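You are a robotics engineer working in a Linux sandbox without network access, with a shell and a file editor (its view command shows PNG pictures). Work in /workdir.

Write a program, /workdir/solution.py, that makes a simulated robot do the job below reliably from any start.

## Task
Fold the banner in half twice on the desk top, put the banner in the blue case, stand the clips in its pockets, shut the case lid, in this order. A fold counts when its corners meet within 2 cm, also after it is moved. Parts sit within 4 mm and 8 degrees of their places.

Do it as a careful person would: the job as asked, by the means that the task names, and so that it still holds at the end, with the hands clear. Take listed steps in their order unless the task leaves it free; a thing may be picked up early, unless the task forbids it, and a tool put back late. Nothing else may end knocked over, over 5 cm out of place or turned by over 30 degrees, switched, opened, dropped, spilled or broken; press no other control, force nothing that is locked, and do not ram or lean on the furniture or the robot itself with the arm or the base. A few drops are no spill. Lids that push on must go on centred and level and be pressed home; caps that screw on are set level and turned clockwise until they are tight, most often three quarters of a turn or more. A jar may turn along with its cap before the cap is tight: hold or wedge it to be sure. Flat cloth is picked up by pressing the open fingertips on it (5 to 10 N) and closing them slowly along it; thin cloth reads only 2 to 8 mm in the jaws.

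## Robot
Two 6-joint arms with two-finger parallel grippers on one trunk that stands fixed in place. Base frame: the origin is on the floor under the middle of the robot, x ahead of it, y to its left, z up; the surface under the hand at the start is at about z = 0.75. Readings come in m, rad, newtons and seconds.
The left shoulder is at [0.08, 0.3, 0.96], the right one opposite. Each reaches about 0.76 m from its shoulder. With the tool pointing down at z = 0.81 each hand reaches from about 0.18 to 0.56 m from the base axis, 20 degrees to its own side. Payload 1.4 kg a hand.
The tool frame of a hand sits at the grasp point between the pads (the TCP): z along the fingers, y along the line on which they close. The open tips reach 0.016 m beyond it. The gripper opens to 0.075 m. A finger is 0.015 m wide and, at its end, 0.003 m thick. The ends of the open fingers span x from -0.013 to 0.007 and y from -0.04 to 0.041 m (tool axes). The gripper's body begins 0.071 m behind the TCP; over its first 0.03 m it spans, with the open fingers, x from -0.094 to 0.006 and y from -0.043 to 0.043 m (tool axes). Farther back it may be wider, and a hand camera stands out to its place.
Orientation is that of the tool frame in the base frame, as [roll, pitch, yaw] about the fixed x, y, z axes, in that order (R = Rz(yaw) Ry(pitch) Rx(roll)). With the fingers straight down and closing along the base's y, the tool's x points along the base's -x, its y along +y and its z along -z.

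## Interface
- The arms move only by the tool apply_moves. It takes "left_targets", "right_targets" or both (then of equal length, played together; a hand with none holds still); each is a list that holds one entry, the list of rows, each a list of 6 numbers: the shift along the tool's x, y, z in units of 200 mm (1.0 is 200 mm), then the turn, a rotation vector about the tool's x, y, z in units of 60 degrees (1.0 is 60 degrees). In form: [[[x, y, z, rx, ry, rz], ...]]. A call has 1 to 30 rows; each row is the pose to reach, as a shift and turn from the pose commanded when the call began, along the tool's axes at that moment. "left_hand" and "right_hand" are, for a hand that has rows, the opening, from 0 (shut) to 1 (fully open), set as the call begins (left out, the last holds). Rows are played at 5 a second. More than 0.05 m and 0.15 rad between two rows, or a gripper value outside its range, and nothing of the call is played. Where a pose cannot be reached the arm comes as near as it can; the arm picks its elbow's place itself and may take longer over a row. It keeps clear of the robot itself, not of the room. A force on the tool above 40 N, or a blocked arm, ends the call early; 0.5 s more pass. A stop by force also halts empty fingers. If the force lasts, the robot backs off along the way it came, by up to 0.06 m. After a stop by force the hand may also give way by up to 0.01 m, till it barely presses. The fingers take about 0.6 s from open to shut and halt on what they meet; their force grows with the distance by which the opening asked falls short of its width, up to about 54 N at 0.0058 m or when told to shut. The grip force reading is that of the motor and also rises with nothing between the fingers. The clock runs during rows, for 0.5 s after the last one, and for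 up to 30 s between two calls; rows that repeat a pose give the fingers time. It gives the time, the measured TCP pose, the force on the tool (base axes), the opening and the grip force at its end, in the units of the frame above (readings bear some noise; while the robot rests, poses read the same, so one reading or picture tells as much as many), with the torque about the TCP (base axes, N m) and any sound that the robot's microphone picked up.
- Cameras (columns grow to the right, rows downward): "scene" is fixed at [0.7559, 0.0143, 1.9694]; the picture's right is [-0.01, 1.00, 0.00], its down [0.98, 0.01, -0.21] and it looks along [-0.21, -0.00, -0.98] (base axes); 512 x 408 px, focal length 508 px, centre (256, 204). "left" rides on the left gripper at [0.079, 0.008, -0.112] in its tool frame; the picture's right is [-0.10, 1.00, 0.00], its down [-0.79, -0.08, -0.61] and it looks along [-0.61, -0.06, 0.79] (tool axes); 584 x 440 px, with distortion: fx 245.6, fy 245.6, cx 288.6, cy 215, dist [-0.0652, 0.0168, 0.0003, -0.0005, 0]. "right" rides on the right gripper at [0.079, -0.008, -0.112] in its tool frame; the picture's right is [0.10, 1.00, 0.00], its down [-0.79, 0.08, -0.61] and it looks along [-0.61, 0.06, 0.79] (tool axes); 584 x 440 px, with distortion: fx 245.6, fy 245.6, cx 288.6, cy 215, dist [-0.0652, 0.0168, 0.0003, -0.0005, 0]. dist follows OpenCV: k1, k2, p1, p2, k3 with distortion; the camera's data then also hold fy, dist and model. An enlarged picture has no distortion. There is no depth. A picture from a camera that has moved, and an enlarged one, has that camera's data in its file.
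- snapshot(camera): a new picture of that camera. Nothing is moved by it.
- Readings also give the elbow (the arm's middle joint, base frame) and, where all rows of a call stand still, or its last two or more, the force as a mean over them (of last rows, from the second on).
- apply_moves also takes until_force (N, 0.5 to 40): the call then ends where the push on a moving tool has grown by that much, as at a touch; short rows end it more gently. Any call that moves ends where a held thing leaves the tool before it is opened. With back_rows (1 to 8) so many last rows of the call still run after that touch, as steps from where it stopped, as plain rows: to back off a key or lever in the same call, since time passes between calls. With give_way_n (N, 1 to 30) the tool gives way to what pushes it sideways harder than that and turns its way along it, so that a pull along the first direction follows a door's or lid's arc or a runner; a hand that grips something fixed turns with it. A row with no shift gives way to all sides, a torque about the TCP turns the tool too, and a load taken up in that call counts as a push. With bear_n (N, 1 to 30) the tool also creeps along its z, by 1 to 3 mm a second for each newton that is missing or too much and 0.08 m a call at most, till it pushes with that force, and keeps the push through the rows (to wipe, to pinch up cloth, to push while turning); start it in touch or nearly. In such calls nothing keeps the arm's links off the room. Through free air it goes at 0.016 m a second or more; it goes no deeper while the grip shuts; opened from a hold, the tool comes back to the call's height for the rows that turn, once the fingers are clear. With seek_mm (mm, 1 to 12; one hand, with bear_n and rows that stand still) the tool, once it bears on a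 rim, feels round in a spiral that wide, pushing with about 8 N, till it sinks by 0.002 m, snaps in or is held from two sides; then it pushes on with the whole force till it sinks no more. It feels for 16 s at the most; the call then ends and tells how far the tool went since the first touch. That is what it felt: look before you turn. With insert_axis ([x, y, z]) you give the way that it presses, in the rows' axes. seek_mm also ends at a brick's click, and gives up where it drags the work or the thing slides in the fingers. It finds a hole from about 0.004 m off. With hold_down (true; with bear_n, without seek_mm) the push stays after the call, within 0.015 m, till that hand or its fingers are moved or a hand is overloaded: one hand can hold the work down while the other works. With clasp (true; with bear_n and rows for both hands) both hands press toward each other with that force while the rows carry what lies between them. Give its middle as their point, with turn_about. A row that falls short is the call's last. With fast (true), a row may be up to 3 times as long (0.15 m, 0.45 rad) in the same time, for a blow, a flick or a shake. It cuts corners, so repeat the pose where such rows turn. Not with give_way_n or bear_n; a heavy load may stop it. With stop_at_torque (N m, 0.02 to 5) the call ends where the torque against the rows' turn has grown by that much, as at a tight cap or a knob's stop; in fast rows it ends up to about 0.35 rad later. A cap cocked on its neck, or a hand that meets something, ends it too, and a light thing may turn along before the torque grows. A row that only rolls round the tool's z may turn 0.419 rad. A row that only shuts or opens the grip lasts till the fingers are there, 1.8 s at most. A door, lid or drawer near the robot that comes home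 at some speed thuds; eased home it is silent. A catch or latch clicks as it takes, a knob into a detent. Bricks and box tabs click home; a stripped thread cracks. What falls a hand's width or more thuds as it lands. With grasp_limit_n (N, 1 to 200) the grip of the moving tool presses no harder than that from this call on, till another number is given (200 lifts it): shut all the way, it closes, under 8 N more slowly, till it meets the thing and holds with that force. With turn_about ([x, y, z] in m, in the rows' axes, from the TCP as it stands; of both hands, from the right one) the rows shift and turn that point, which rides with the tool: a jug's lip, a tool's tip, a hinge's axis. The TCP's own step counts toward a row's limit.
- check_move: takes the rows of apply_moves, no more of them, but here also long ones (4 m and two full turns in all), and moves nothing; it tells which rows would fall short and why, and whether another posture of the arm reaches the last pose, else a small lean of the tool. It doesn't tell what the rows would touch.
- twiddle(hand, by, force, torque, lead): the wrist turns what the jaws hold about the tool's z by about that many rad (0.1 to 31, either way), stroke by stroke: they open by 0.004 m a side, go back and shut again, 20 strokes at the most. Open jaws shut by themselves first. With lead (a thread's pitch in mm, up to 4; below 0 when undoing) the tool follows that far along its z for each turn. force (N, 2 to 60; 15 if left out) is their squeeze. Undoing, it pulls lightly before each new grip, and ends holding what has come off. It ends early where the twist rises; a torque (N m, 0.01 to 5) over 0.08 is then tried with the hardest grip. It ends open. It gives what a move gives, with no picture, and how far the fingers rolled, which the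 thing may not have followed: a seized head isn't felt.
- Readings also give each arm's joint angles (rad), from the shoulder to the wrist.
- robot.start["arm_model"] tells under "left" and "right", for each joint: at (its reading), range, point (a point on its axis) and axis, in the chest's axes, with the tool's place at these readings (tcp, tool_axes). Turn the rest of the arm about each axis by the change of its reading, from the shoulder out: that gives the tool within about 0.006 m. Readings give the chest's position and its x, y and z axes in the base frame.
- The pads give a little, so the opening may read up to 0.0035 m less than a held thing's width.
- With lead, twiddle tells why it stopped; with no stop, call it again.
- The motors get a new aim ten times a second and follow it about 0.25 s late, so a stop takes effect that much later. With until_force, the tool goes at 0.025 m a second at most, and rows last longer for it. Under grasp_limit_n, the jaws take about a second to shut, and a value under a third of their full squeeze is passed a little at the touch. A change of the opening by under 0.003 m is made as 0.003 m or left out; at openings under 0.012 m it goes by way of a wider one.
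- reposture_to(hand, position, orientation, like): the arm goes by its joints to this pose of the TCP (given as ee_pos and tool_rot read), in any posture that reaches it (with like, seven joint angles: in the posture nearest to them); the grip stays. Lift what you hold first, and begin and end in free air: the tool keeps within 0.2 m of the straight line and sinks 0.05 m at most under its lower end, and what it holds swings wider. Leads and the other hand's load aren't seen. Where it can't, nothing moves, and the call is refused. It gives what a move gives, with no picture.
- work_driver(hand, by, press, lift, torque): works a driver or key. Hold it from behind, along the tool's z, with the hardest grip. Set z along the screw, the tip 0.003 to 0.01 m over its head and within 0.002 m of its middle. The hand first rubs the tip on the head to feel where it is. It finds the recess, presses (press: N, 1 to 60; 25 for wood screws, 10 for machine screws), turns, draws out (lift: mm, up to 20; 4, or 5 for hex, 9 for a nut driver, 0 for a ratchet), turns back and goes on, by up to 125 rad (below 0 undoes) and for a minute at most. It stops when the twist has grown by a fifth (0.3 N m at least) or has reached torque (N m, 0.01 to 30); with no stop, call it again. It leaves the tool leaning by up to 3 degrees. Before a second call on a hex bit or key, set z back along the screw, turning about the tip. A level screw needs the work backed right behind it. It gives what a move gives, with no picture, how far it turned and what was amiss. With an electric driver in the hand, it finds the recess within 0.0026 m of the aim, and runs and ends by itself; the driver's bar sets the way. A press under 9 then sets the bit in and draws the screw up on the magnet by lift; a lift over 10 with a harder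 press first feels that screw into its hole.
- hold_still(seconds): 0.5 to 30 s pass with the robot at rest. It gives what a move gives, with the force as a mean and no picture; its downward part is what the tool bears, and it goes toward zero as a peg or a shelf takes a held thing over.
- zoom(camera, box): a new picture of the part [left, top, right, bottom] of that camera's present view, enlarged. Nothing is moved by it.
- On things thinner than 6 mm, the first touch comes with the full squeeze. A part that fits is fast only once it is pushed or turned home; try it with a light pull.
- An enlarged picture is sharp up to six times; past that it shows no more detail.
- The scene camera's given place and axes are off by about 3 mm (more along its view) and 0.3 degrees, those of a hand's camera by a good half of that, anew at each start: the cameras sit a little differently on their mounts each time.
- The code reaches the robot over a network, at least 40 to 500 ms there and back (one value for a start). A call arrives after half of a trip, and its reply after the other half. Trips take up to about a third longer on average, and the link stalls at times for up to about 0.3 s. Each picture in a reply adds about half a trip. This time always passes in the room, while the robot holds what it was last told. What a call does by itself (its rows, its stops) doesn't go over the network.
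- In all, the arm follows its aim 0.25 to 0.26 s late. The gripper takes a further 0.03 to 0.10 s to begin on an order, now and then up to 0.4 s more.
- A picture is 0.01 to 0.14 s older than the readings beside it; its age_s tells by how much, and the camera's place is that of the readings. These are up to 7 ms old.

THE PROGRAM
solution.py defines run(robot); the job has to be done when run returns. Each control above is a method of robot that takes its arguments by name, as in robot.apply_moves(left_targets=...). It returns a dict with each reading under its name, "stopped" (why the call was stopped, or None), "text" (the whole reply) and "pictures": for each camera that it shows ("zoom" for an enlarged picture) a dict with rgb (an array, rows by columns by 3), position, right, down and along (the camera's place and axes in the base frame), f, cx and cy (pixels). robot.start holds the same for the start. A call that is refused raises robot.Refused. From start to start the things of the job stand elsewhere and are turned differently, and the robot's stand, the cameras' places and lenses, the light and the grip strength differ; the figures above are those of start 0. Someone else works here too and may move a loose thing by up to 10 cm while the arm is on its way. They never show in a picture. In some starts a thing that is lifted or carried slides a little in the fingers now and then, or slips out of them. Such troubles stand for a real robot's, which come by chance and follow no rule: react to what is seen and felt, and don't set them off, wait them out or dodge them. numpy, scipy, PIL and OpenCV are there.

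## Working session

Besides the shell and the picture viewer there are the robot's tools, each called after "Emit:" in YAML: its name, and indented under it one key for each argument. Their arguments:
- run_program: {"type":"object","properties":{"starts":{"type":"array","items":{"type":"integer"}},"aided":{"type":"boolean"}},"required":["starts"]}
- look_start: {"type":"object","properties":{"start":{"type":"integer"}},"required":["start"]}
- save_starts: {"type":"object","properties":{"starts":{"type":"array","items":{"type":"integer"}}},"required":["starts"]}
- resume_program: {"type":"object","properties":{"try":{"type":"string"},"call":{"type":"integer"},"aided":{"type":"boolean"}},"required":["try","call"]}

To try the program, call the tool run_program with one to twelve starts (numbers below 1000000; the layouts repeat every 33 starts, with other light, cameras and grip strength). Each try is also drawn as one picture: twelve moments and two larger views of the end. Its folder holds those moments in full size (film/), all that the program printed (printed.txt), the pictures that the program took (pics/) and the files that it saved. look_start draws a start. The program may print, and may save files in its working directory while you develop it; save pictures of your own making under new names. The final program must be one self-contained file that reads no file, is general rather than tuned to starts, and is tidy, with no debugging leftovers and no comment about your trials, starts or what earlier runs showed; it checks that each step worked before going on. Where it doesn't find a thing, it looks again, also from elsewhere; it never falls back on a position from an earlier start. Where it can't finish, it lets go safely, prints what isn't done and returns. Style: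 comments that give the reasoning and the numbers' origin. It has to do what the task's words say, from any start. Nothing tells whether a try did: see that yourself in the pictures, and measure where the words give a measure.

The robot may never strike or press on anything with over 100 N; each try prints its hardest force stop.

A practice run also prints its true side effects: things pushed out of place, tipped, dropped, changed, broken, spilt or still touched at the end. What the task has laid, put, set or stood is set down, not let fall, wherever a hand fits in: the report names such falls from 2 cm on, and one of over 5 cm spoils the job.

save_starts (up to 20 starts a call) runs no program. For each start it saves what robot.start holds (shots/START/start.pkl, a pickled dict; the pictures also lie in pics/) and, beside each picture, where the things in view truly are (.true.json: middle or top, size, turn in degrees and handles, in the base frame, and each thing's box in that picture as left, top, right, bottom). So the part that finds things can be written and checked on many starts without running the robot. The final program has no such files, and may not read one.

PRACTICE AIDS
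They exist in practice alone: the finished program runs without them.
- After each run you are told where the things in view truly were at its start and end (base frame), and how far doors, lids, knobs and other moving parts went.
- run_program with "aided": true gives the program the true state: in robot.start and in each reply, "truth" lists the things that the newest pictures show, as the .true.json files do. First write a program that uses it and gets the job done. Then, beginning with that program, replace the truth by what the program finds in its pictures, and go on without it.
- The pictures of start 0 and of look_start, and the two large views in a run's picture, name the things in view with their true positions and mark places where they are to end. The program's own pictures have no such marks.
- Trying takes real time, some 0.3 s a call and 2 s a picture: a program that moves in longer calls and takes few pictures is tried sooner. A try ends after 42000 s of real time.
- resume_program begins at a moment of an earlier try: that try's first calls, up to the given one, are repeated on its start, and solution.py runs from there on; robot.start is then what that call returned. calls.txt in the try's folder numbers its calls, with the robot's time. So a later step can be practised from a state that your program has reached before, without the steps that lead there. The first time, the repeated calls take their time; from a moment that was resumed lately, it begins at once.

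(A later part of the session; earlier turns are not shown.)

```bash
cd /workdir; cat src/00* src/10_motion.py 2>/dev/null
```

```text
import re
from contextlib import suppress
from copy import copy
from functools import lru_cache
from itertools import chain, islice, product

import numpy as np
import cv2
from scipy import ndimage
from scipy.optimize import least_squares
from scipy.spatial.transform import Rotation

# ---------------------------------------------------------------------------------------------
# Geometry of the arms
# ---------------------------------------------------------------------------------------------

HANDS = ("left", "right")
SIDE = {"left": 1.0, "right": -1.0}
OTHER = {"left": "right", "right": "left"}
DESK_Z = 0.75
TIP = 0.016  # the fingertips reach this far beyond the TCP
FULL_GAP = 0.075
ROW_TIME, LONGEST_ROW = 0.2, 0.125
UP = np.array([0.0, 0.0, 1.0])
POINTING_DOWN = np.diag([-1.0, 1.0, -1.0])

# Link sizes and joint ranges, read off robot.start["arm_model"].
ARM_ROOT = {hand: np.array([0.06, 0.3 * SIDE[hand]]) for hand in HANDS}
SHOULDER_OUT, SHOULDER_Z = 0.02, 0.96
UPPER_ARM, FOREARM, WRIST_LINK, ELBOW_ZERO = 0.264, 0.2523, 0.074, 0.240
WRIST_TO_TCP = np.array([0.0437, 0.0, 0.1664])
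JOINT_LOW = np.array([-2.58, -1.536, 0.30, -1.536, -1.536, -2.059])
JOINT_HIGH = np.array([2.58, 2.059, 3.054, 1.536, 1.536, 2.059])
# Where there is a choice the elbow is kept bent: stretched, its friction can read as a force of 40 N on the tool.
ELBOW_BENT = 0.58
MOST_TWIST = 1.92  # of the hand's yaw from the arm's own direction: the last joint's range, less a margin
# The joints' zero errors turn the hand everywhere, but were measured to shift it by under 2 mm at this place.
HOME = {hand: (np.array([0.397, 0.3 * SIDE[hand], 0.883]), POINTING_DOWN) for hand in HANDS}
# Friction stops each joint short of its command; this is four fifths of that angle, so as not to overshoot.
JOINT_DRAG = np.radians([0.25, 1.0, 0.8, 0.6, 0.35, 0.6])
# Spheres (x, y, z, radius in the tool's axes) round wrist, gripper, fingers and camera, sized from pictures.
HAND_SPHERES = np.array([[-0.044, 0, -0.166, 0.045], [-0.044, 0, -0.115, 0.052], [-0.04, 0.035, -0.07, 0.035],
                         [-0.04, -0.035, -0.07, 0.035], [-0.02, 0.035, -0.03, 0.022], [-0.02, -0.035, -0.03, 0.022],
                         [-0.003, 0.025, 0.004, 0.012], [-0.003, -0.025, 0.004, 0.012], [0.035, 0, -0.125, 0.022],
                         [0.079, 0, -0.112, 0.025]])
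# The robot refuses poses that it reckons too near to itself; these margins cover how its reckoning differs from the spheres.
ARM_ROOM, TRUNK_ROOM = 0.02, 0.015
# Reasons for a stop that a sticking joint can also set off.
FALSE_ALARMS = ("arm was blocked", "fell short")


class Trouble(Exception):
    """A step failed in a way that the program cannot mend."""


def unit(v):
    return np.asarray(v, float) / (np.linalg.norm(v) + 1e-12)


def norm(v):
    return float(np.linalg.norm(v))


def wrap(angle, period=2 * np.pi):
    return (angle + period / 2) % period - period / 2


def bearing(v):
    return float(np.arctan2(v[1], v[0]))


def heading(angle):
    return np.array([np.cos(angle), np.sin(angle)])


def across(v):
    """The plane vector v turned a quarter turn to the left."""
    return np.array([-v[1], v[0]])


def at(xy, height):
    """The point this high above the desk."""
    return np.array([xy[0], xy[1], DESK_Z + height])


def turn(rotvec):
    return cv2.Rodrigues(np.asarray(rotvec, float))[0]


def yawed(yaw):
    return turn(UP * yaw)


def turn_between(a, b):
    """Rotation vector, in base axes, that takes orientation a to b."""
    return Rotation.from_matrix(b @ a.T).as_rotvec()


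def tool(yaw, tilt=0.0, toward=None):
    """Fingers down, closing across the direction yaw, then swung out by tilt toward a bearing."""
    toward = yaw if toward is None else toward
    axis = np.array([np.sin(toward), -np.cos(toward), 0.0])
    return turn(axis * tilt) @ turn(UP * yaw) @ POINTING_DOWN


def outward(hand, point):
    """The bearing of a point as seen from the arm's first joint."""
    return bearing(np.asarray(point)[:2] - ARM_ROOT[hand])


def joints_for(hand, position, axes):
    """Inverse kinematics: the six joint angles, and by how far (m) the pose is beyond the stretched arm."""
    wrist = position - axes @ WRIST_TO_TCP
    swing = outward(hand, wrist)
    local = turn(-UP * swing) @ axes
    sideways = np.arcsin(np.clip(local[1, 2], -1, 1))
    pitch = np.arctan2(local[0, 2], local[2, 2]) % (2 * np.pi)
    roll = bearing(((turn([0, pitch, 0]) @ turn([-sideways, 0, 0])).T @ local)[:, 0])
    out = norm(wrist[:2] - ARM_ROOT[hand]) - SHOULDER_OUT - WRIST_LINK * np.sin(pitch)
    up = wrist[2] - SHOULDER_Z - WRIST_LINK * np.cos(pitch)
    span = np.hypot(out, up)
    bend = np.arccos(np.clip((span**2 - UPPER_ARM**2 - FOREARM**2) / (2 * UPPER_ARM * FOREARM), -1, 1))
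    shoulder = np.arctan2(out, up) - np.arctan2(FOREARM * np.sin(bend), UPPER_ARM + FOREARM * np.cos(bend))
    elbow = bend + ELBOW_ZERO
    joints = np.array([swing, shoulder, elbow, wrap(pitch - shoulder - elbow), sideways, roll])
    return joints, max(0.0, span - UPPER_ARM - FOREARM)


def pose_for(hand, joints):
    """Forward kinematics."""
    swing, shoulder, elbow, wrist, sideways, roll = joints
    slopes = np.array([shoulder, shoulder + elbow - ELBOW_ZERO, shoulder + elbow + wrist])
    links = np.array([UPPER_ARM, FOREARM, WRIST_LINK])
    centre = np.append(ARM_ROOT[hand] + heading(swing) * (SHOULDER_OUT + links @ np.sin(slopes)),
                       SHOULDER_Z + links @ np.cos(slopes))
    axes = turn(UP * swing) @ turn([0, slopes[2], 0]) @ turn([-sideways, 0, 0]) @ turn(UP * roll)
    return centre + axes @ WRIST_TO_TCP, axes


def jacobian(hand, joints):
    """Shift and turn of the tool (rows) for each joint (columns)."""
    position, axes = pose_for(hand, joints)
    nudged = [pose_for(hand, joints + 1e-5 * step) for step in np.eye(6)]
    return np.array([np.append(p - position, turn_between(axes, r)) for p, r in nudged]).T / 1e-5


def joint_room(hand, position, axes, elbow=ELBOW_BENT):
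    """How far (rad) the joint nearest to a limit stays from it at this pose; below 0 if out of reach."""
    joints, beyond = joints_for(hand, position, axes)
    return float(min(*(joints - JOINT_LOW), *(JOINT_HIGH - joints), joints[2] - elbow)) - 10 * beyond


def blend(a, b, share):
    return a[0] + (b[0] - a[0]) * share, turn(turn_between(a[1], b[1]) * share) @ a[1]


def stride(a, b):
    """The distance between two poses; as in a row's limits, 3 rad count as a metre."""
    return max(norm(b[0] - a[0]), norm(turn_between(a[1], b[1])) / 3)


def within_reach(hand, pose, elbow=0.0):
    """The pose, with the fingers swung outward as far as it takes to keep the joints off their limits."""
    point, axes = pose
    pivot = np.append(-across(heading(outward(hand, point))), 0)
    best, most = pose, -np.inf
    for tilt in np.arange(0, 1.2, 0.03):
        leaning = turn(pivot * tilt) @ axes
        room = joint_room(hand, point, leaning, elbow)
        if room > 0.05:
            return point, leaning
        if room > most + 0.01:
            best, most = (point, leaning), room
    return best


def swung(hand, a, b, share):
    """A pose between a and b on an arc round the arm's root, on which no joint turns the long way round."""
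    polar = [np.array([outward(hand, p), norm(p[:2] - ARM_ROOT[hand]), p[2]]) for p, _ in (a, b)]
    swing, radius, z = polar[0] + share * (polar[1] - polar[0])
    joints = [joints_for(hand, *pose)[0] for pose in (a, b)]
    axes = pose_for(hand, joints[0] + share * (joints[1] - joints[0]))[1]
    return np.append(ARM_ROOT[hand] + radius * heading(swing), z), axes


def arm_spheres(hand, pose):
    """Middles and radii of spheres that hold the arm from the middle of the upper arm on."""
    point, axes = pose
    swing, shoulder, elbow, wrist = joints_for(hand, point, axes)[0][:4]

    def along(slope):
        return np.append(np.sin(slope) * heading(swing), np.cos(slope))

    joint = np.append(ARM_ROOT[hand] + SHOULDER_OUT * heading(swing), SHOULDER_Z) + UPPER_ARM * along(shoulder)
    forearm = joint + np.outer(np.linspace(0, FOREARM, 5), along(shoulder + elbow - ELBOW_ZERO))
    motor = point - axes @ WRIST_TO_TCP + 0.055 * along(shoulder + elbow + wrist - np.pi / 2)
    middles = np.vstack([forearm, motor, point + HAND_SPHERES[:, :3] @ axes.T, joint - 0.1 * along(shoulder)])
    return middles, np.concatenate([[0.071] + [0.05] * 4, [0.042], HAND_SPHERES[:, 3], [0.045]])


def between_spheres(some, others):
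    return float((np.linalg.norm(some[0][:, None] - others[0], axis=-1) - some[1][:, None] - others[1]).min())


def between_arms(poses):
    """How far the two arms stay from each other."""
    return between_spheres(*(arm_spheres(hand, poses[hand]) for hand in HANDS))


def off_trunk(hand, pose):
    """How far the hand stays from the beam that carries the arms, whose size is that which check_move keeps off."""
    middles, radii = arm_spheres(hand, pose)
    return float((np.linalg.norm(np.maximum(np.abs(middles) - [0.166, 0.44, 0.871], 0), axis=1) - radii).min())


def off_desk(hand, pose):
    """How far the gripper's body and the camera stay above the desk."""
    middles, radii = arm_spheres(hand, pose)
    return float((middles[:, 2] - radii)[radii >= 0.025].min() - DESK_Z)


def yaw_of(axes):
    """The yaw that tool() was given, for a tool that leans by less than a quarter turn."""
    lean = np.cross(axes[:, 2], -UP)
    return bearing(turn(unit(lean) * np.arccos(np.clip(-axes[2, 2], -1, 1))) @ -axes[:, 0])


def upright(hand, point, yaw=None, room=0.15):
    """The pose at a point with the fingers as near to vertical as the reach allows."""
    point, out = np.array(point, float), outward(hand, point)
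    yaw = out if yaw is None else out + np.clip(wrap(yaw - out), -1.8, 1.8)
    poses = [(point, tool(yaw, tilt, out)) for tilt in np.arange(0, 1.6, 0.04)]
    rooms = [min(joint_room(hand, *pose), room) for pose in poses]
    return poses[int(np.argmax(rooms))]


def fingertips(pose):
    return pose[0] + TIP * pose[1][:, 2]


def fingertips_at(hand, point, axes):
    """The pose with the fingertips at a point, its axes turned and swung outward no more than the joints require."""
    out = outward(hand, point)
    twist = wrap(yaw_of(axes) - out)
    axes = yawed(np.clip(twist, -MOST_TWIST, MOST_TWIST) - twist) @ axes
    best, most = None, -np.inf
    for tilt in np.arange(0, 1.6, 0.04):
        leaning = turn(np.append(-across(heading(out)), 0) * tilt) @ axes
        pose = point - TIP * leaning[:, 2], leaning
        room = joint_room(hand, *pose)
        if room > 0.11:
            return pose
        if room > most + 0.01:
            best, most = pose, room
    return best


def both_at(places, axes):
    """Poses for both hands' fingertips at these places, leaning apart as far as the arms need room."""
    pivot = np.append(across(unit((places["left"] - places["right"])[:2])), 0)
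    best, most = None, -np.inf
    for lean in np.arange(0, 0.71, 0.1):
        poses = {hand: fingertips_at(hand, places[hand], turn(pivot * lean * SIDE[hand]) @ axes[hand]) for hand in HANDS}
        room = between_arms(poses)
        if room > ARM_ROOM:
            return poses
        if room > most:
            best, most = poses, room
    return best


class Arms:
    """Moves the hands to true poses in the base frame, making up for the joints' zero errors and friction."""

    def __init__(self, robot):
        self.robot = robot
        self.state = robot.start
        self.zero_error = {hand: np.zeros(6) for hand in HANDS}
        self.shift = {hand: np.zeros(3) for hand in HANDS}
        self.sent, self.aim, self.lead = {}, {}, {}
        self.clicks, self.adrift = 0, set()
        for hand in HANDS:
            self.take_reading_as_aim(hand)

    def reading(self, hand):
        axes = Rotation.from_euler("xyz", self.state[hand + "_tool_rot"]).as_matrix()
        return np.array(self.state[hand + "_ee_pos"]), axes

    def joints(self, hand):
        return joints_for(hand, *self.reading(hand))[0] + self.zero_error[hand]

    def joints_at(self, hand, pose):
        return joints_for(hand, pose[0] - self.shift[hand], pose[1])[0]

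    def pose(self, hand, joints=None):
        point, axes = pose_for(hand, self.joints(hand) if joints is None else joints)
        return point + self.shift[hand], axes

    def gap(self, hand):
        return self.state[hand + "_finger_gap"]

    def set_zero_error(self, hand, zero_error):
        aim = self.joints_at(hand, self.aim[hand]) + zero_error - self.zero_error[hand]
        self.zero_error[hand] = zero_error
        self.shift[hand] = HOME[hand][0] - pose_for(hand, joints_for(hand, *HOME[hand])[0] + zero_error)[0]
        self.aim[hand] = self.pose(hand, aim)

    def take_reading_as_aim(self, hand):
        self.sent[hand], self.aim[hand], self.lead[hand] = self.reading(hand), self.pose(hand), np.zeros(6)

    def regain(self, hand):
        """Rows count from the commanded pose, which is only roughly known after a stop: this sets it anew, in free air."""
        if hand in self.adrift:
            point, axes = self.sent[hand]
            with suppress(self.robot.Refused):
                self.state = self.robot.reposture_to(hand=hand, position=point.tolist(), like=list(self.state[hand + "_joint angles"]),
                                                     orientation=Rotation.from_matrix(axes).as_euler("xyz").tolist())
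                self.adrift.remove(hand)

    def _commands(self, hand, poses):
        """The poses to ask for: each joint's command leads by its drag in the direction in which it moves."""
        commands, before = [], self.joints_at(hand, self.aim[hand])
        for pose in poses:
            joints, lead = self.joints_at(hand, pose), self.lead[hand]
            self.lead[hand] = np.clip(lead + 3 * (joints - before), np.minimum(lead, -JOINT_DRAG), np.maximum(lead, JOINT_DRAG))
            commands.append(pose_for(hand, np.clip(joints + self.lead[hand] - self.zero_error[hand], JOINT_LOW, JOINT_HIGH)))
            before = joints
        return commands

    def _play(self, rows, gaps=None, **options):
        """One call of apply_moves. Returns why it ended early, if it did."""
        commands = {hand: self._commands(hand, poses) for hand, poses in rows.items()}
        for hand, poses in commands.items():
            origin, axes = self.sent[hand]
            options[hand + "_targets"] = [[
                (axes.T @ (p - origin) / 0.2).tolist() + (axes.T @ turn_between(axes, r) / (np.pi / 3)).tolist()
                for p, r in poses]]
            if max(map(stride, [self.sent[hand]] + poses, poses)) > 0.049:
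                options["fast"] = True
        for hand, gap in (gaps or {}).items():
            options[hand + "_hand"] = float(np.clip(gap / FULL_GAP, 0, 1))
        self.state = self.robot.apply_moves(**options)
        self.clicks += "click" in self.state["text"]
        stopped = self.state["stopped"]
        short = re.search(r"out of reach.*?row (\d+)", self.state["text"])
        if short and not stopped:
            stopped = f"fell short in row {short[1]}"
        for hand in HANDS if stopped else ():
            # A stop also makes an idle hand's present place its command.
            self.take_reading_as_aim(hand)
            self.adrift.add(hand)
        for hand in () if stopped else rows:
            self.sent[hand], self.aim[hand] = commands[hand][-1], rows[hand][-1]
        return stopped

    def follow(self, paths, speed=0.2, gaps=None, wait=0, **options):
        """Move the hands in step through their waypoints; speed is in m/s, or a list with one for each leg."""
        legs = len(next(iter(paths.values())))
        rows = {hand: [] for hand in paths}
        for leg, pace in enumerate(np.broadcast_to(speed, legs)):
            ends = {hand: (path[leg - 1] if leg else self.aim[hand], path[leg]) for hand, path in paths.items()}
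            count = max(1, int(np.ceil(max(stride(*pair) for pair in ends.values()) / (ROW_TIME * pace))))
            shares = np.arange(1, count + 1) / count
            if leg == legs - 1 and pace > 0.15:
                shares = np.insert(shares, -1, 1 - 0.25 / count)  # a gentle stop, as the wrist trails
            for hand, pair in ends.items():
                rows[hand] += [within_reach(hand, blend(*pair, share)) for share in shares]
        return self.play(rows, gaps, wait, **options)

    def play(self, rows, gaps=None, wait=0, despite=FALSE_ALARMS, **options):
        """Any number of rows; a hand that has fewer waits for the other. A stop for a reason in despite is passed over once."""
        count = max(map(len, rows.values())) + wait
        steps = {hand: [self.aim[hand]] for hand in rows}
        for index in range(count):
            ends = {hand: (steps[hand][-1], poses[min(index, len(poses) - 1)]) for hand, poses in rows.items()}
            parts = 1 + int(max(stride(*pair) for pair in ends.values()) / LONGEST_ROW)
            for hand, pair in ends.items():
                steps[hand] += [blend(*pair, part / parts) for part in range(1, parts + 1)]
        for first in range(1, len(next(iter(steps.values()))), 30):
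            stopped = self._play({hand: poses[first:first + 30] for hand, poses in steps.items()}, gaps, **options)
            row = re.search(r"in row (\d+)", stopped or "")
            if row and any(reason in stopped for reason in despite):
                rest = {hand: poses[min(first + int(row[1]), len(poses)) - 1:] for hand, poses in steps.items()}
                return self.play(rest, gaps, despite=(), **options)
            if stopped:
                return stopped
        return None

    def go(self, hand, *waypoints, gap=None, **options):
        return self.follow({hand: list(waypoints)}, gaps=None if gap is None else {hand: gap}, **options)

    def grip(self, gaps, **options):
        return self.play({hand: [self.aim[hand]] for hand in gaps}, gaps, **options)

    def settle(self, hands, tolerance=0.001, tries=4):
        """Nudge the joints' commands till the hands, which must be free of contact, rest at their aims."""
        for _ in range(tries):
            off = [hand for hand in hands if stride(self.pose(hand), self.aim[hand]) > tolerance]
            if not off:
                return
            for hand in off:
                miss = self.joints_at(hand, self.aim[hand]) - self.joints(hand)
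                way = np.sign(miss)
                # A joint sticks till its command is a whole drag ahead; what it already has of that counts.
                lead = way * np.maximum(way * (self.lead[hand] + miss), 0.8 * JOINT_DRAG)
                self.lead[hand] = np.where(np.abs(miss) > 0.001, lead, self.lead[hand])
            self.play({hand: [self.aim[hand]] for hand in off})
```

```bash
cd /workdir; cat src/50_cloth.py
```

```text
# ---------------------------------------------------------------------------------------------
# Handling cloth
# ---------------------------------------------------------------------------------------------

PINCH_DEPTH = 0.02  # the arm gives about 0.4 N for each millimetre, so this presses with some 8 N
LAYER = 0.002  # the height of the cloth as it lies
SWING = 0.115  # of a shake: about the longest row that the arm takes
HANG_BACK = 0.065  # the banner hangs this far before the place to which its lower edge is drawn
# Kinds of pinch: the angle from a tip's inward direction at which the fingers best close, how far off that they may be,
# and what a radian off costs. Closing along an edge raises a pleat, which runs in from that edge as a fold does.
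ROUGH = (0.0, 1.4, 1.0)
SPIKE = (np.pi / 2, 1.6, 1.5)
PLEAT = (np.pi / 2, 0.25, 5.0)
MIDDLE = (np.pi / 2, 0.1, 0.0)
PLEAT_INSET = 0.016  # the fingers' middle keeps this far inside an edge along which they close
# Openings: a small pinch takes no other layer of a heap along, a larger one more surely raises a loop from flat cloth.
ON_HEAP, ON_TIP, ON_FLAT = 0.04, 0.048, 0.06


class Pinch:
    """A way for a hand to pinch the cloth at a tip of its outline.

    One fingertip stands on the cloth, the other on the desk just outside it. The hand follows inward as they close,
    so the first stays where it is and the second pushes all layers up between them.
    Closing across a tip, the hand stays where it is.
    """

    def __init__(self, hand, tip, yaw, tilt, opening):
        self.hand, self.tip, self.yaw, self.tilt, self.opening = hand, tip, yaw, tilt, opening
        closing = across(heading(yaw))
        self.closing = closing if closing @ tip.inward >= 0 else -closing
        straight = self.closing @ tip.inward
        self.scoop = min(1.0, np.sqrt(2) * straight) if straight > 0.25 else 0.0
        aside = min(PLEAT_INSET / np.sin(tip.angle / 2), 0.024) * (tip.inward - straight * self.closing)
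        # The outer finger starts 7 mm outside the edge that it pushes.
        self.inset = self.scoop * (opening / 2 - 0.007) * self.closing + aside
        self.sweep = self.scoop * opening / 2 * self.closing
        self.cost, self.shift, self.depth = 0.0, np.zeros(2), 0.0
        self.slip, self.floor = np.zeros(2), 0.0  # where the fingertips read while they press

    @property
    def anchor(self):
        """The place on the cloth that the fingertips hold."""
        return self.tip.place + self.inset + self.sweep + self.slip

    def keep_behind(self, edge):
        """Move in so that no finger goes over the desk's edge, where it would catch. Returns by how much."""
        short = max(0.0, edge + 0.015 + abs(self.closing[0]) * self.opening / 2 - self.tip.place[0] - self.inset[0])
        self.inset = self.inset + [short, 0]
        return short

    def pose(self, rise, shift=(0, 0), shut=0.0):
        """The pose with the fingertips this far above the desk, once the fingers have shut by that share."""
        # The inner fingertip stands higher by a layer, so that the outer one stays on the desk.
        lean = self.scoop * LAYER / max(self.opening * (1 - shut), 0.02)
        axes = turn(np.append(-across(self.closing), 0) * lean) @ tool(self.yaw, self.tilt)
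        return at(self.tip.place + self.inset + shift + shut * self.sweep, rise) - TIP * axes[:, 2], axes


class Grasp:
    """Both hands holding the banner: their axes in a lane along x, how far left of its middle each is, the cloth's drop."""

    def __init__(self, axes, lefts, drop):
        self.axes, self.lefts, self.drop = axes, lefts, drop

    @classmethod
    def of(cls, pinches, drop):
        """The grasp that keeps these pinches as they are to the cloth."""
        end = Lane.behind([p.tip for p in pinches])
        return cls({p.hand: tool(p.yaw - end.slant, p.tilt) for p in pinches},
                   {p.hand: (p.anchor - end.origin) @ end.left - 0.001 * SIDE[p.hand] for p in pinches}, drop)

    @property
    def span(self):
        return self.lefts["left"] - self.lefts["right"]

    def spanning(self, span):
        return Grasp(self.axes, {hand: left + SIDE[hand] * (span - self.span) / 2 for hand, left in self.lefts.items()}, self.drop)

    def turned(self, slant, lean):
        return {hand: yawed(slant) @ turn([0, lean, 0]) @ axes for hand, axes in self.axes.items()}

    def poses(self, lane, ahead, height, lean=0.0):
        """The hands' poses at a station: this far along a lane and above the desk, the wrists leaning ahead by so much."""
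        return both_at({hand: at(lane.point(ahead, left), height) for hand, left in self.lefts.items()}, self.turned(lane.slant, lean))


class ClothPlanner(Crew):
    """Chooses pinches and lanes that the arms can manage. Costs count roughly in radians of awkwardness."""

    def pinch_choices(self, hand, tip, opening, kind=None):
        """The pinches that the arm can make at a tip, best first. A narrow tip is simply taken between the fingers."""
        best, leeway, price = kind or (ROUGH if tip.angle > np.radians(50) else SPIKE)
        out, choices = outward(hand, tip.place), []
        askews = [askew for askew in np.arange(-7, 9) * np.pi / 16 if abs(abs(askew) - best) < leeway]
        for askew, side in product(askews, (-1, 1)):
            yaw, off = out + wrap(bearing(tip.inward) + askew + side * np.pi / 2 - out), abs(askew) - best
            for tilt in (0, 0.15, 0.3, 0.45, 0.6, 0.75, -0.2, -0.4) if abs(yaw - out) < JOINT_HIGH[5] else ():
                pinch = Pinch(hand, tip, yaw, tilt, opening)
                pinch.cost = price * abs(off) + 0.2 * abs(yaw - out) + 2 * abs(tilt) + 40 * pinch.keep_behind(self.edge)
                if self.can_make(pinch):
                    choices.append(pinch)
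        return sorted(choices, key=lambda pinch: pinch.cost)

    def can_make(self, pinch):
        hand, down = pinch.hand, pinch.pose(0)
        return (all(joint_room(hand, *pose) > 0.08 for pose in (pinch.pose(-0.015, shut=1), pinch.pose(0.04), down))
                and off_trunk(hand, pinch.pose(-PINCH_DEPTH)) > TRUNK_ROOM - 0.005 and self.case.clearance(hand, down) > 0.01
                and off_desk(hand, down) > 0.008
                and min(self.case.clearance(hand, pose, walls=False) for pose in (down, pinch.pose(0.1))) > 0.03)

    def pairs(self, tips, *how):
        """The two hands' pinches at these tips that leave room between the arms, best first, one for each pair of yaws."""
        choices, yaws = [self.pinch_choices(hand, tip, *how) for hand, tip in zip(HANDS, tips)], set()
        for pair in sorted(product(*choices), key=pinching_cost)[:1500]:
            if (pair[0].yaw, pair[1].yaw) not in yaws and all(
                    between_arms({p.hand: p.pose(rise, shut=shut) for p in pair}) > ARM_ROOM for rise, shut in ((0, 1), (0.05, 0))):
                yaws.add((pair[0].yaw, pair[1].yaw))
                yield pair

    def best_pair(self, ends, *how):
        """The best pinches at any of these pairs of tips, or None."""
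        return min((pair for tips in ends for pair in islice(self.pairs(tips, *how), 1)), key=pinching_cost, default=None)

    def lanes(self, widths, depth, slants, backs=(0.06,)):
        """Lanes between the case and the row of clips for a cloth with this near and far width and this depth.

        It stays behind the desk's edge by one of backs, and as far from the robot's beam, which the hands' cameras would meet.
        """
        beside, lanes = self.case.place[1] + CASE_HALF, []
        for slant, back in product(slants, backs):
            spots = np.array([Lane([0, 0], slant).point(ahead, side * width / 2) for ahead, width in zip((0, depth), widths) for side in (1, -1)])
            for apart in np.arange(0.025, max(0.59 - np.ptp(spots[:, 1]), 0.05), 0.03):
                origin = [max(self.edge, 0.23) + back, beside + apart] - spots.min(0)
                lanes.append(Lane(origin, slant, 12 * max(0.0, 0.08 - apart) + 0.2 * abs(slant)))
        return sorted(lanes, key=lambda lane: lane.cost)

    def strain(self, grasp, lane, ahead, height, lean=0.0):
        """What a station costs: much where room is lacking, and a little where the hands have to leave the grasp's axes."""
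        poses = grasp.poses(lane, ahead, height, lean)
        lacks, bent = [ARM_ROOM - between_arms(poses)], 0.0
        for hand, axes in grasp.turned(lane.slant, lean).items():
            pose = poses[hand]
            lacks += [TRUNK_ROOM - off_trunk(hand, pose), 0.012 - off_desk(hand, pose), 0.1 * (0.05 - joint_room(hand, *pose)),
                      0.03 - self.case.clearance(hand, pose, walls=False), 0.015 - self.case.clearance(hand, pose)]
            bent += norm(turn_between(pose[1], axes))
        return 200 * np.maximum(lacks, 0).sum() + bent * (1.5 if height < 0.03 else 0.2)

    def best_lane(self, grasp, lanes, stations, onward, least=np.inf):
        """The cheapest lane, or None if none costs under least, and its cost.

        For a lane, stations gives those on the way to it, and onward the cost of the next step there.
        """
        best = None
        for lane in lanes:
            cost = lane.cost
            for station in stations(lane):
                cost += self.strain(grasp, *station) if cost < least else 0
            cost += onward(lane) if cost < least else 0
            if cost < least:
                best, least = lane, cost
        return best, least


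def pinching_cost(pinches):
    return sum(pinch.cost for pinch in pinches) if pinches else 10.0


class ClothHands(ClothPlanner):
    """The moves that spreading, folding and stowing have in common."""

    def holds(self, hand, least=0.0004):
        """Shut on nothing the jaws read up to 1 mm, mostly 0; a layer adds about 0.8 mm."""
        return least < self.arms.gap(hand) < 0.025

    def look(self):
        self.park()
        views = map(self.eyes.banner, chain([None], self.other_views()))
        view = next((view for view in views if view.found), None)
        if view is None:
            raise Trouble("the banner is not to be seen on the desk")
        dbg_view(view, self)
        return view

    def pinch(self, pinches, flat=False):
        """Make these pinches; one that comes up empty is made once more, larger. Returns whether all hold."""
        arms, open_hands = self.arms, list(pinches)
        if self.travel({p.hand: p.pose(0.04) for p in pinches}, {p.hand: p.opening for p in pinches}, 0.12, wait=1):
            return False
        for _ in range(2):
            if self._press_and_close(open_hands):
                return False
            open_hands = [p for p in open_hands if not self.holds(p.hand, 0.0011)]
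            if not open_hands:
                return True
            for p in open_hands:
                vars(p).update(vars(Pinch(p.hand, p.tip, p.yaw, p.tilt, min(p.opening + 0.015, FULL_GAP))))
                p.inset = p.inset + (0 if flat else 0.012) * p.tip.inward
                p.keep_behind(self.edge)
            arms.grip({p.hand: p.opening for p in open_hands})
            arms.follow({p.hand: [p.pose(0.04)] for p in open_hands}, 0.1, wait=1)
        return False

    def _press(self, pinches):
        """Press the fingertips down from just above. Returns why it was stopped, if it was."""
        arms = self.arms
        stopped = arms.follow({p.hand: [p.pose(0.014)] for p in pinches}, 0.1, wait=1)
        for p in pinches:
            # Going on the same way, the joints keep the same lag, so what is off here can be taken out on the way down.
            lag = p.pose(0.014)[0] - arms.pose(p.hand)[0]
            p.shift, p.depth = lag[:2], PINCH_DEPTH - min(lag[2], 0)
        return stopped or arms.follow({p.hand: [p.pose(-p.depth, p.shift)] for p in pinches}, 0.07)

    def _slide_fingers(self, pinches):
        """Shut the pressing fingers in steps. Returns why it was stopped, if it was."""
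        for share in (1 / 3, 2 / 3, 1):
            stopped = self.arms.play({p.hand: [p.pose(-p.depth, p.shift, share)] for p in pinches},
                                     {p.hand: p.opening * (1 - share) for p in pinches}, grasp_limit_n=30)
            # Cloth that shifts between the fingers is reported as lost; whether it is shows in the end.
            if stopped and "left the tool" not in stopped:
                return stopped
        return None

    def _press_and_close(self, pinches):
        arms, stopped = self.arms, self._press(pinches)
        if stopped:
            return stopped
        for p in pinches:
            off = arms.pose(p.hand)[0] - p.pose(0)[0]
            p.slip, p.floor = off[:2], off[2]
        dbg_pinch(self, pinches, 'press')
        stopped = self._slide_fingers(pinches)
        dbg_pinch(self, pinches, 'shut')
        arms.follow({p.hand: [p.pose(0.025, shut=1)] for p in pinches}, 0.12, {p.hand: 0 for p in pinches}, wait=1,
                    despite=FALSE_ALARMS + ("left the tool",))
        dbg_pinch(self, pinches, 'up')
        return stopped

    def release(self, ways, opening=0.06):
        """Open the fingers, each hand going its way meanwhile so that the pinched loop can unroll there, and lift them."""
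        arms, starts = self.arms, dict(self.arms.aim)
        for share in (0.5, 1):
            # Where the closing line slopes, the hand rises by what the lower finger would sink.
            shifts = {hand: share * opening / 2 * np.append(way, abs(starts[hand][1][2, 1])) for hand, way in ways.items()}
            arms.play({hand: [within_reach(hand, (starts[hand][0] + shift, starts[hand][1]), ELBOW_BENT)] for hand, shift in shifts.items()},
                      dict.fromkeys(ways, share * opening), despite=FALSE_ALARMS + ("left the tool",))
        arms.follow({hand: [within_reach(hand, raised(arms.aim[hand], 0.05), ELBOW_BENT)] for hand in ways}, 0.1)

    def let_go(self):
        """Set down what the hands hold, in the middle of the free desk if it hangs from them, and draw them back."""
        arms = self.arms
        holding = [hand for hand in HANDS if self.holds(hand)]
        if any(fingertips(arms.pose(hand))[2] > DESK_Z + 0.045 for hand in holding):
            self.park([hand for hand in HANDS if hand not in holding])
            lane = Lane([max(self.edge + 0.1, 0.32), self.case.place[1] + 0.38], 0.0)
            height = max(arms.aim[hand][0][2] for hand in holding) - DESK_Z
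            grasp = Grasp(dict.fromkeys(HANDS, POINTING_DOWN), {hand: 0.11 * SIDE[hand] for hand in HANDS}, height)
            path = [grasp.poses(lane, 0.12 * (1 - share), share * height + 0.015) for share in (0.8, 0.4, 0)]
            arms.follow({hand: [poses[hand] for poses in path] for hand in holding}, 0.2)
        shut = [hand for hand in HANDS if arms.gap(hand) < 0.025 and stride(arms.aim[hand], PARKED[hand]) > 0.01]
        if shut:
            arms.grip(dict.fromkeys(shut, 0.04))
        self.park()

    def carry(self, stations, speed=0.2, **options):
        """Both hands through a list of pairs of poses. Returns whether both still hold."""
        stopped = self.arms.follow({hand: [station[hand] for station in stations] for hand in HANDS}, speed, **options)
        return not stopped and all(map(self.holds, HANDS))

    def span(self):
        return norm(fingertips(self.arms.pose("left")) - fingertips(self.arms.pose("right")))

    def hands_lane(self):
        """The lane that starts midway between the hands, square to the line through them."""
        left, right = (fingertips(self.arms.aim[hand])[:2] for hand in HANDS)
        return Lane((left + right) / 2, wrap(bearing(left - right) - np.pi / 2))

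    def hang(self, grasp, lane, ahead, height, speed=0.25):
        """Lift what both hands hold off the desk to a station, turning the pair as they go. Returns whether they hold."""
        starts = [fingertips(self.arms.aim[hand]) for hand in HANDS]
        middle, slant = (starts[0] + starts[1]) / 2, self.hands_lane().slant
        goal = at(lane.point(ahead, np.mean(list(grasp.lefts.values()))), height)
        spans = [norm((starts[0] - starts[1])[:2]), grasp.span]
        before = {hand: yawed(-slant) @ self.arms.aim[hand][1] for hand in HANDS}
        stations = []
        for share in np.linspace(0, 1, 7)[1:]:
            # The pair turns before it is high, where the forearms would be in each other's way.
            turned = min(1.0, 1.5 * share)
            way = Lane((middle + (goal - middle) * share)[:2], slant + (lane.slant - slant) * turned)
            axes = {hand: turn(turn_between(before[hand], grasp.axes[hand]) * turned) @ before[hand] for hand in HANDS}
            lefts = {hand: SIDE[hand] * np.interp(share, [0, 1], spans) / 2 for hand in HANDS}
            stations.append(Grasp(axes, lefts, 0).poses(way, 0, middle[2] - DESK_Z + (goal[2] - middle[2]) * share**0.8))
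        return self.carry(stations, speed)

    def shake(self, swings):
        """Rows to and fro are near the second sway of the hanging cloth: it whips, and layers that cling fall open."""
        rows = {hand: [within_reach(hand, (self.arms.aim[hand][0] + swing * share, self.arms.aim[hand][1]))
                       for share in (1, 0) * 5] for hand, swing in swings.items()}
        return not self.arms.play(rows, wait=8) and all(map(self.holds, swings))

    def shake_out(self, lane):
        return self.shake({hand: np.append(SWING * lane.ahead - 0.005 * SIDE[hand] * lane.left, -0.02) for hand in HANDS})
```

```bash
cd /workdir; cat src/55_spread.py
```

```text
# ---------------------------------------------------------------------------------------------
# Spreading the banner out
# ---------------------------------------------------------------------------------------------

DIAGONAL = np.hypot(LONG, SHORT)
GRIP_INSET = 0.02  # a pinched corner is held about this far in
DROPS = {LONG: SHORT - GRIP_INSET, DIAGONAL: LONG * SHORT / DIAGONAL}
APEX_ASIDE = (LONG**2 - SHORT**2) / (2 * DIAGONAL)  # of the free corners from the diagonal's middle
PLEAT_HEIGHT = 0.022  # of the cloth that stands between the fingers
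HEM = 0.042  # a pleat this far behind a corner leaves the corner itself free
PATIENCE = 1800  # seconds after which the banner is given up; spreading and folding it once take about 400
BEAM_X = 0.163  # the front of the beam that carries the arms


def length_held(span):
    """Which of the banner's lengths is taken to lie between hands that have it taut this far apart."""
    return DIAGONAL if span > LONG - 0.01 else LONG


class Spreader(ClothHands):
    """Opens the heap out: by a corner, then by the diagonal, then by a long side.

    Each time the banner is hung and laid down again, the part that hung lowest trails behind, smooth and easy to take.
    """

    def __init__(self, arms, eyes):
        super().__init__(arms, eyes)
        self.tried = []

    def take_any(self, view):
        """Pinch the tip that is most like a corner. Returns the hand that holds it, or None."""
        def unlikeness(tip):
            return tip.angle - 5 * norm(tip.place - view.middle)

        tips = sorted(view.tips, key=unlikeness)[:4] + [view.tip_toward([-1, side]) for side in (-1, 0, 1)]
        choices = [choice for tip, hand in product(tips, HANDS) for choice in self.pinch_choices(hand, tip, ON_HEAP)[:1]]
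        # A tip that has been tried in vain gives way to another.
        pinch = min(choices, default=None, key=lambda choice: unlikeness(choice.tip) + 0.3 * choice.cost + 0.3 * (choice.hand == "right")
                    + sum(norm(choice.tip.place - place) < 0.03 for place in self.tried))
        if pinch is None:
            raise Trouble("the banner is out of reach")
        self.tried.append(pinch.tip.place)
        return pinch.hand if self.pinch([pinch]) else None

    def take_trailing(self, hand, expected, most_unlike):
        """Pinch the corner that trails about there, while the other hand keeps its hold. Returns whether that worked."""
        other = self.arms.aim[OTHER[hand]]

        def unlikeness(tip):
            return 10 * norm(tip.place - expected.place) + abs(wrap(bearing(tip.inward) - bearing(expected.inward))) + max(tip.angle - 1.7, 0)

        def tip_in(view):
            dbg_view(view, self)
            tips = view.tips + [view.tip_toward(-expected.inward)] if view.found else []
            return min((tip for tip in tips if view.seen[tip.index] and unlikeness(tip) < most_unlike), key=unlikeness, default=None)

        self.park([hand])
        tip = tip_in(self.eyes.banner())
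        if tip is None:
            # The arm that holds may hide it from the scene camera.
            above = at(np.maximum(expected.place - [0.03, 0], [0.29, -1]), 0.2)
            hovers = [upright(hand, above, outward(hand, above) + twist) for twist in (0, 0.4, -0.4, 0.8, -0.8)]
            hover = max(hovers, key=lambda pose: round(min(between_arms({hand: pose, OTHER[hand]: other}), 2 * ARM_ROOM), 2))
            if not self.travel({hand: hover}, {hand: FULL_GAP}, 0.12, wait=2):
                tip = tip_in(self.eyes.banner_near(hand, expected.place, LAYER, 0.22))
        if tip is None:
            return False
        log('trailing', hand[0], 'exp', mm(expected.place), 'off', mm(tip.place - expected.place), 'from holder', mm(norm(tip.place - other[0][:2])), round(unlikeness(tip), 1))
        choices = [choice for choice in self.pinch_choices(hand, tip, ON_TIP)[:40] if all(
            between_arms({hand: choice.pose(rise), OTHER[hand]: other}) > ARM_ROOM for rise in (0, 0.1))]
        return bool(choices) and self.pinch(choices[:1])

    def take_tail(self, holder):
        """Hung by any point, the banner's lowest point is a corner: lay that down sideways for the other hand to take."""
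        arms, way = self.arms, np.array([0.0, SIDE[holder]])
        # Clear of the case, and where one hand can hold it high and the other reach it.
        beside = self.case.place[1]
        y = max(beside + 0.19, -0.13) if holder == "left" else np.clip(beside + 0.4, 0.03, 0.22)
        place = np.array([max(self.edge + 0.12, 0.36), y])

        def station(point, height, lean=0.0):
            # Leaning the way it goes, the hand leaves room over the tail.
            axes = turn(np.append(across(way), 0) * lean) @ tool(outward(holder, point))
            return fingertips_at(holder, at(point, height), axes)

        midway = (fingertips(arms.aim[holder])[:2] + place + 0.1 * way) / 2
        if arms.go(holder, station(midway, 0.3), station(place, 0.53), speed=0.3, wait=2):
            return False
        if not self.shake({holder: np.append(SWING * way, -0.03)}):
            return False
        dbg_hung(self, 'single', holder)
        path = [station(place + along * way, height, lean) for along, height, lean in ((0.1, 0.42, 0), (0.26, 0.28, 0.3), (0.38, 0.2, 0.6))]
        if arms.go(holder, *path, speed=0.3) or not self.holds(holder):
            return False
        return self.take_trailing(OTHER[holder], Tip.square(place + 0.04 * way, way), 3.2)

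    @property
    def overhang(self):
        """How far before the desk's edge the banner is let down."""
        return min((self.edge - BEAM_X) * 0.6, 0.05)

    def hanging_lane(self):
        """Where the banner can hang and be shaken clear of the case and of the robot."""
        return Lane([max(self.edge + 0.07, 0.31), max(self.case.place[1] + 0.39, 0.0)], 0.0)

    def stretch(self, grasp):
        """Lift the banner with both hands and draw it taut. Returns the grasp as it is then, or None."""
        lane, height = self.hanging_lane(), grasp.drop + 0.06
        if not self.hang(grasp, lane, -HANG_BACK, height):
            return None
        # The arms are soft: where the hands no longer follow, the cloth is taut.
        while grasp.span < DIAGONAL and grasp.span - self.span() < 0.022:
            grasp = grasp.spanning(grasp.span + 0.025)
            if not self.carry([grasp.poses(lane, -HANG_BACK, height)], 0.1):
                return None
        log('taut', mm(self.span() - 0.008)); dbg_hung(self, 'taut')
        return grasp.spanning(self.span() - 0.008)

    def stretch_corners(self, span):
        """The same for hands that hold a corner each and start this far apart."""
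        aim = self.arms.aim
        slant = bearing(aim["left"][0] - aim["right"][0]) - np.pi / 2
        # Hands that point nearly along their arms take least room; a twisted grip does no harm at this stage.
        axes = {hand: tool(np.clip(wrap(yaw_of(aim[hand][1]) - slant) + 0.4 * SIDE[hand], -0.7, 0.7) - 0.4 * SIDE[hand]) for hand in HANDS}
        grasp = self.stretch(Grasp(axes, {hand: SIDE[hand] * span / 2 for hand in HANDS}, DROPS[LONG]))
        return grasp and Grasp(axes, grasp.lefts, DROPS[length_held(grasp.span)])

    def leave_to(self, holder):
        """The other hand lets go of the hanging banner."""
        self.arms.grip({OTHER[holder]: 0.05})
        self.park([OTHER[holder]])

    def take_diagonal(self, holder):
        """Each hand in turn takes the lowest corner, till the two hold opposite ones. Returns the grasp, or None."""
        # Good holds on the diagonal measured 0.46 to 0.49 m; in the end a worse one will do.
        for least in (0.45, 0.44, 0.41, 0.0):
            grasp = self.take_tail(holder) and self.stretch_corners(0.33)
            if not grasp or grasp.span > least:
                return grasp
            holder = OTHER[holder]
            self.leave_to(holder)

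    @lru_cache(None)
    def ease_when_flat(self, x, y, ahead):
        """What it costs to take the banner this far behind its near edge, which is laid to (x, y) or comes to lie a little beyond."""
        lanes = Lane([x, y], 0.0), Lane([x + 0.02, y + 0.01], 0.07)
        return np.mean([pinching_cost(self.best_pair([lane.sides(ahead, LONG)], ON_FLAT, PLEAT)) for lane in lanes])

    def plan_lay(self, grasp, next_pinches):
        """The best lane in which to lay the banner down, away from the robot, to be pinched next at these depths."""
        widths = (LONG, LONG) if length_held(grasp.span) == LONG else (0, grasp.span)
        lane, cost = self.best_lane(grasp, self.lanes(widths, grasp.drop, [0.0], (0.035, 0.06, 0.085)), lambda lane: [(lane, grasp.drop, 0.012)],
                                    lambda lane: sum(self.ease_when_flat(*lane.origin, ahead) for ahead in next_pinches))
        log('lane', mm(lane.origin), round(lane.slant, 2), 'cost', round(cost, 1))
        return lane

    def lay(self, grasp, next_pinches):
        """Shake the banner and lay it down. Returns the lane, or None.

        Its lower edge goes down between the robot and the desk and is drawn up over the desk's edge,
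        which opens corners that are bent under.
        """
        lane, drop = self.plan_lay(grasp, next_pinches), grasp.drop
        aloft = Lane([self.hanging_lane().origin[0], lane.origin[1]], 0.0)
        if not (self.carry([grasp.poses(aloft, -HANG_BACK, drop + 0.07)]) and self.shake_out(aloft)):
            return None
        dbg_hung(self, 'shaken')
        brink = self.edge - lane.origin[0]
        gap = brink - self.overhang
        stations = [(gap, drop - 0.08), (brink + 0.05, drop - 0.11), (0.6 * drop, 0.07), (drop - 0.035, 0.03), (drop, 0.012)]
        laid = (self.carry([grasp.poses(lane, gap, drop + 0.04)], 0.12, wait=5)
                and self.carry([grasp.poses(lane, *station) for station in stations], [0.12, 0.12, 0.15, 0.12, 0.08]))
        return lane if laid else None

    def upper_corner(self, lane):
        """For the banner laid down by its diagonal: the hand on whose side the upper layer's free corner lies, and about where.

        Only one face is printed, with a stripe along each short side, so just one of the two layers shows a stripe:
        the upper one if the middle, where they overlap, shows print too.
        """
        view = self.eyes.banner()
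        if view.found:
            lane = Lane(lane.point(lane.local(view.line - lane.origin)[:, 0].min()), lane.slant)
        striped = max(HANDS, key=lambda hand: view.printed(lane, (0, 0.1), sorted([0.02 * SIDE[hand], 0.25 * SIDE[hand]])))
        # The middle's share of print measured over 0.16 on the front and under 0.02 on the back.
        hand = striped if view.printed(lane, (0.13, 0.3), (-0.08, 0.08)) > 0.07 else OTHER[striped]
        dbg_view(view, self); log('upper', hand, 'striped', striped, round(view.printed(lane, (0.13, 0.3), (-0.08, 0.08)), 2))
        return hand, Tip.square(lane.point(0.015, SIDE[hand] * APEX_ASIDE), lane.ahead)

    def open_out(self, view):
        """Take the heap up and lay it down by a long side. A hand that took the lower layer's corner would twist it."""
        holder = self.take_any(view)
        grasp = holder and self.take_diagonal(holder)
        for _ in range(3):
            by_side = grasp and length_held(grasp.span) == LONG
            lane = grasp and self.lay(grasp, [HEM] if by_side else [])
            if not lane:
                break
            if by_side:
                self.release(dict.fromkeys(HANDS, 0.6 * lane.ahead), 0.05)
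                break
            taker, corner = self.upper_corner(lane)
            self.release({taker: 0.6 * lane.ahead}, 0.05)
            grasp = self.take_trailing(taker, corner, 2.4) and self.stretch_corners(0.27)
            if grasp and grasp.span < SHORT + 0.01:
                self.leave_to(OTHER[taker])
                grasp = self.take_diagonal(OTHER[taker])
        self.let_go()

    def turn_over(self, pinches):
        """Lay the banner down anew by a pleat behind each near corner, so that its far edge trails and is drawn flat.

        A pinched corner stays creased; these are only turned up in a hem, which falls open when it next hangs.
        """
        grasp = self.pinch(pinches, flat=True) and self.stretch(Grasp.of(pinches, SHORT - HEM - PLEAT_HEIGHT))
        lane = grasp and self.lay(grasp, [HEM, SHORT / 2])
        if lane:
            self.release(dict.fromkeys(HANDS, lane.ahead), 0.04)
        self.let_go()
        return bool(lane)

    def measure(self, slant=0.0):
        """The banner as a sheet, from a picture that it fills."""
        line = self.look().line
        low, high = line.min(0) - 0.03, line.max(0) + 0.03
        return Sheet(BannerView(self.eyes.desk(low, high), low, high), slant)

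    @staticmethod
    def is_open(sheet):
        """Whether the banner lies in one layer but for its edges, with a long side toward the robot."""
        return (sheet.view.area > 0.55 * LONG * SHORT and -0.06 < sheet.width - LONG < 0.02
                and all(55 < np.degrees(corner.angle) < 130 for corner in sheet.near))

    @staticmethod
    def is_smooth(sheet, most_lack):
        """Whether its near edge has its whole length and two whole corners."""
        return sheet.width > LONG - 0.012 and all(corner.lack < most_lack and 80 < np.degrees(corner.angle) < 103 for corner in sheet.near)

    def spread(self, make_room):
        """Returns the sheet once both long edges in turn have lain smooth toward the robot."""
        turns, smooth, self.tried = 0, False, []
        while self.arms.state["time"] < PATIENCE:
            make_room()
            sheet = self.measure(); dbg_sheet(self, sheet)
            # Blur takes up to 5 mm off a whole corner; one that is turned in lacks 11 mm or more.
            was_smooth, smooth = smooth, self.is_open(sheet) and self.is_smooth(sheet, 0.007 + 0.001 * turns)
            if smooth and was_smooth and sheet.depths.min() > SHORT - HEM - 0.03:
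                return sheet
            pinches = turns < 6 and self.is_open(sheet) and self.best_pair([sheet.on_sides(HEM)], ON_FLAT, PLEAT)
            log('ROUND', 'turn' if pinches else 'diagonal', smooth)
            if pinches:
                turns, smooth = turns + 1, self.turn_over(pinches) and smooth
            else:
                turns, smooth = 0, False
                self.open_out(self.look())
        raise Trouble("the banner would not lie or fold neatly")
```

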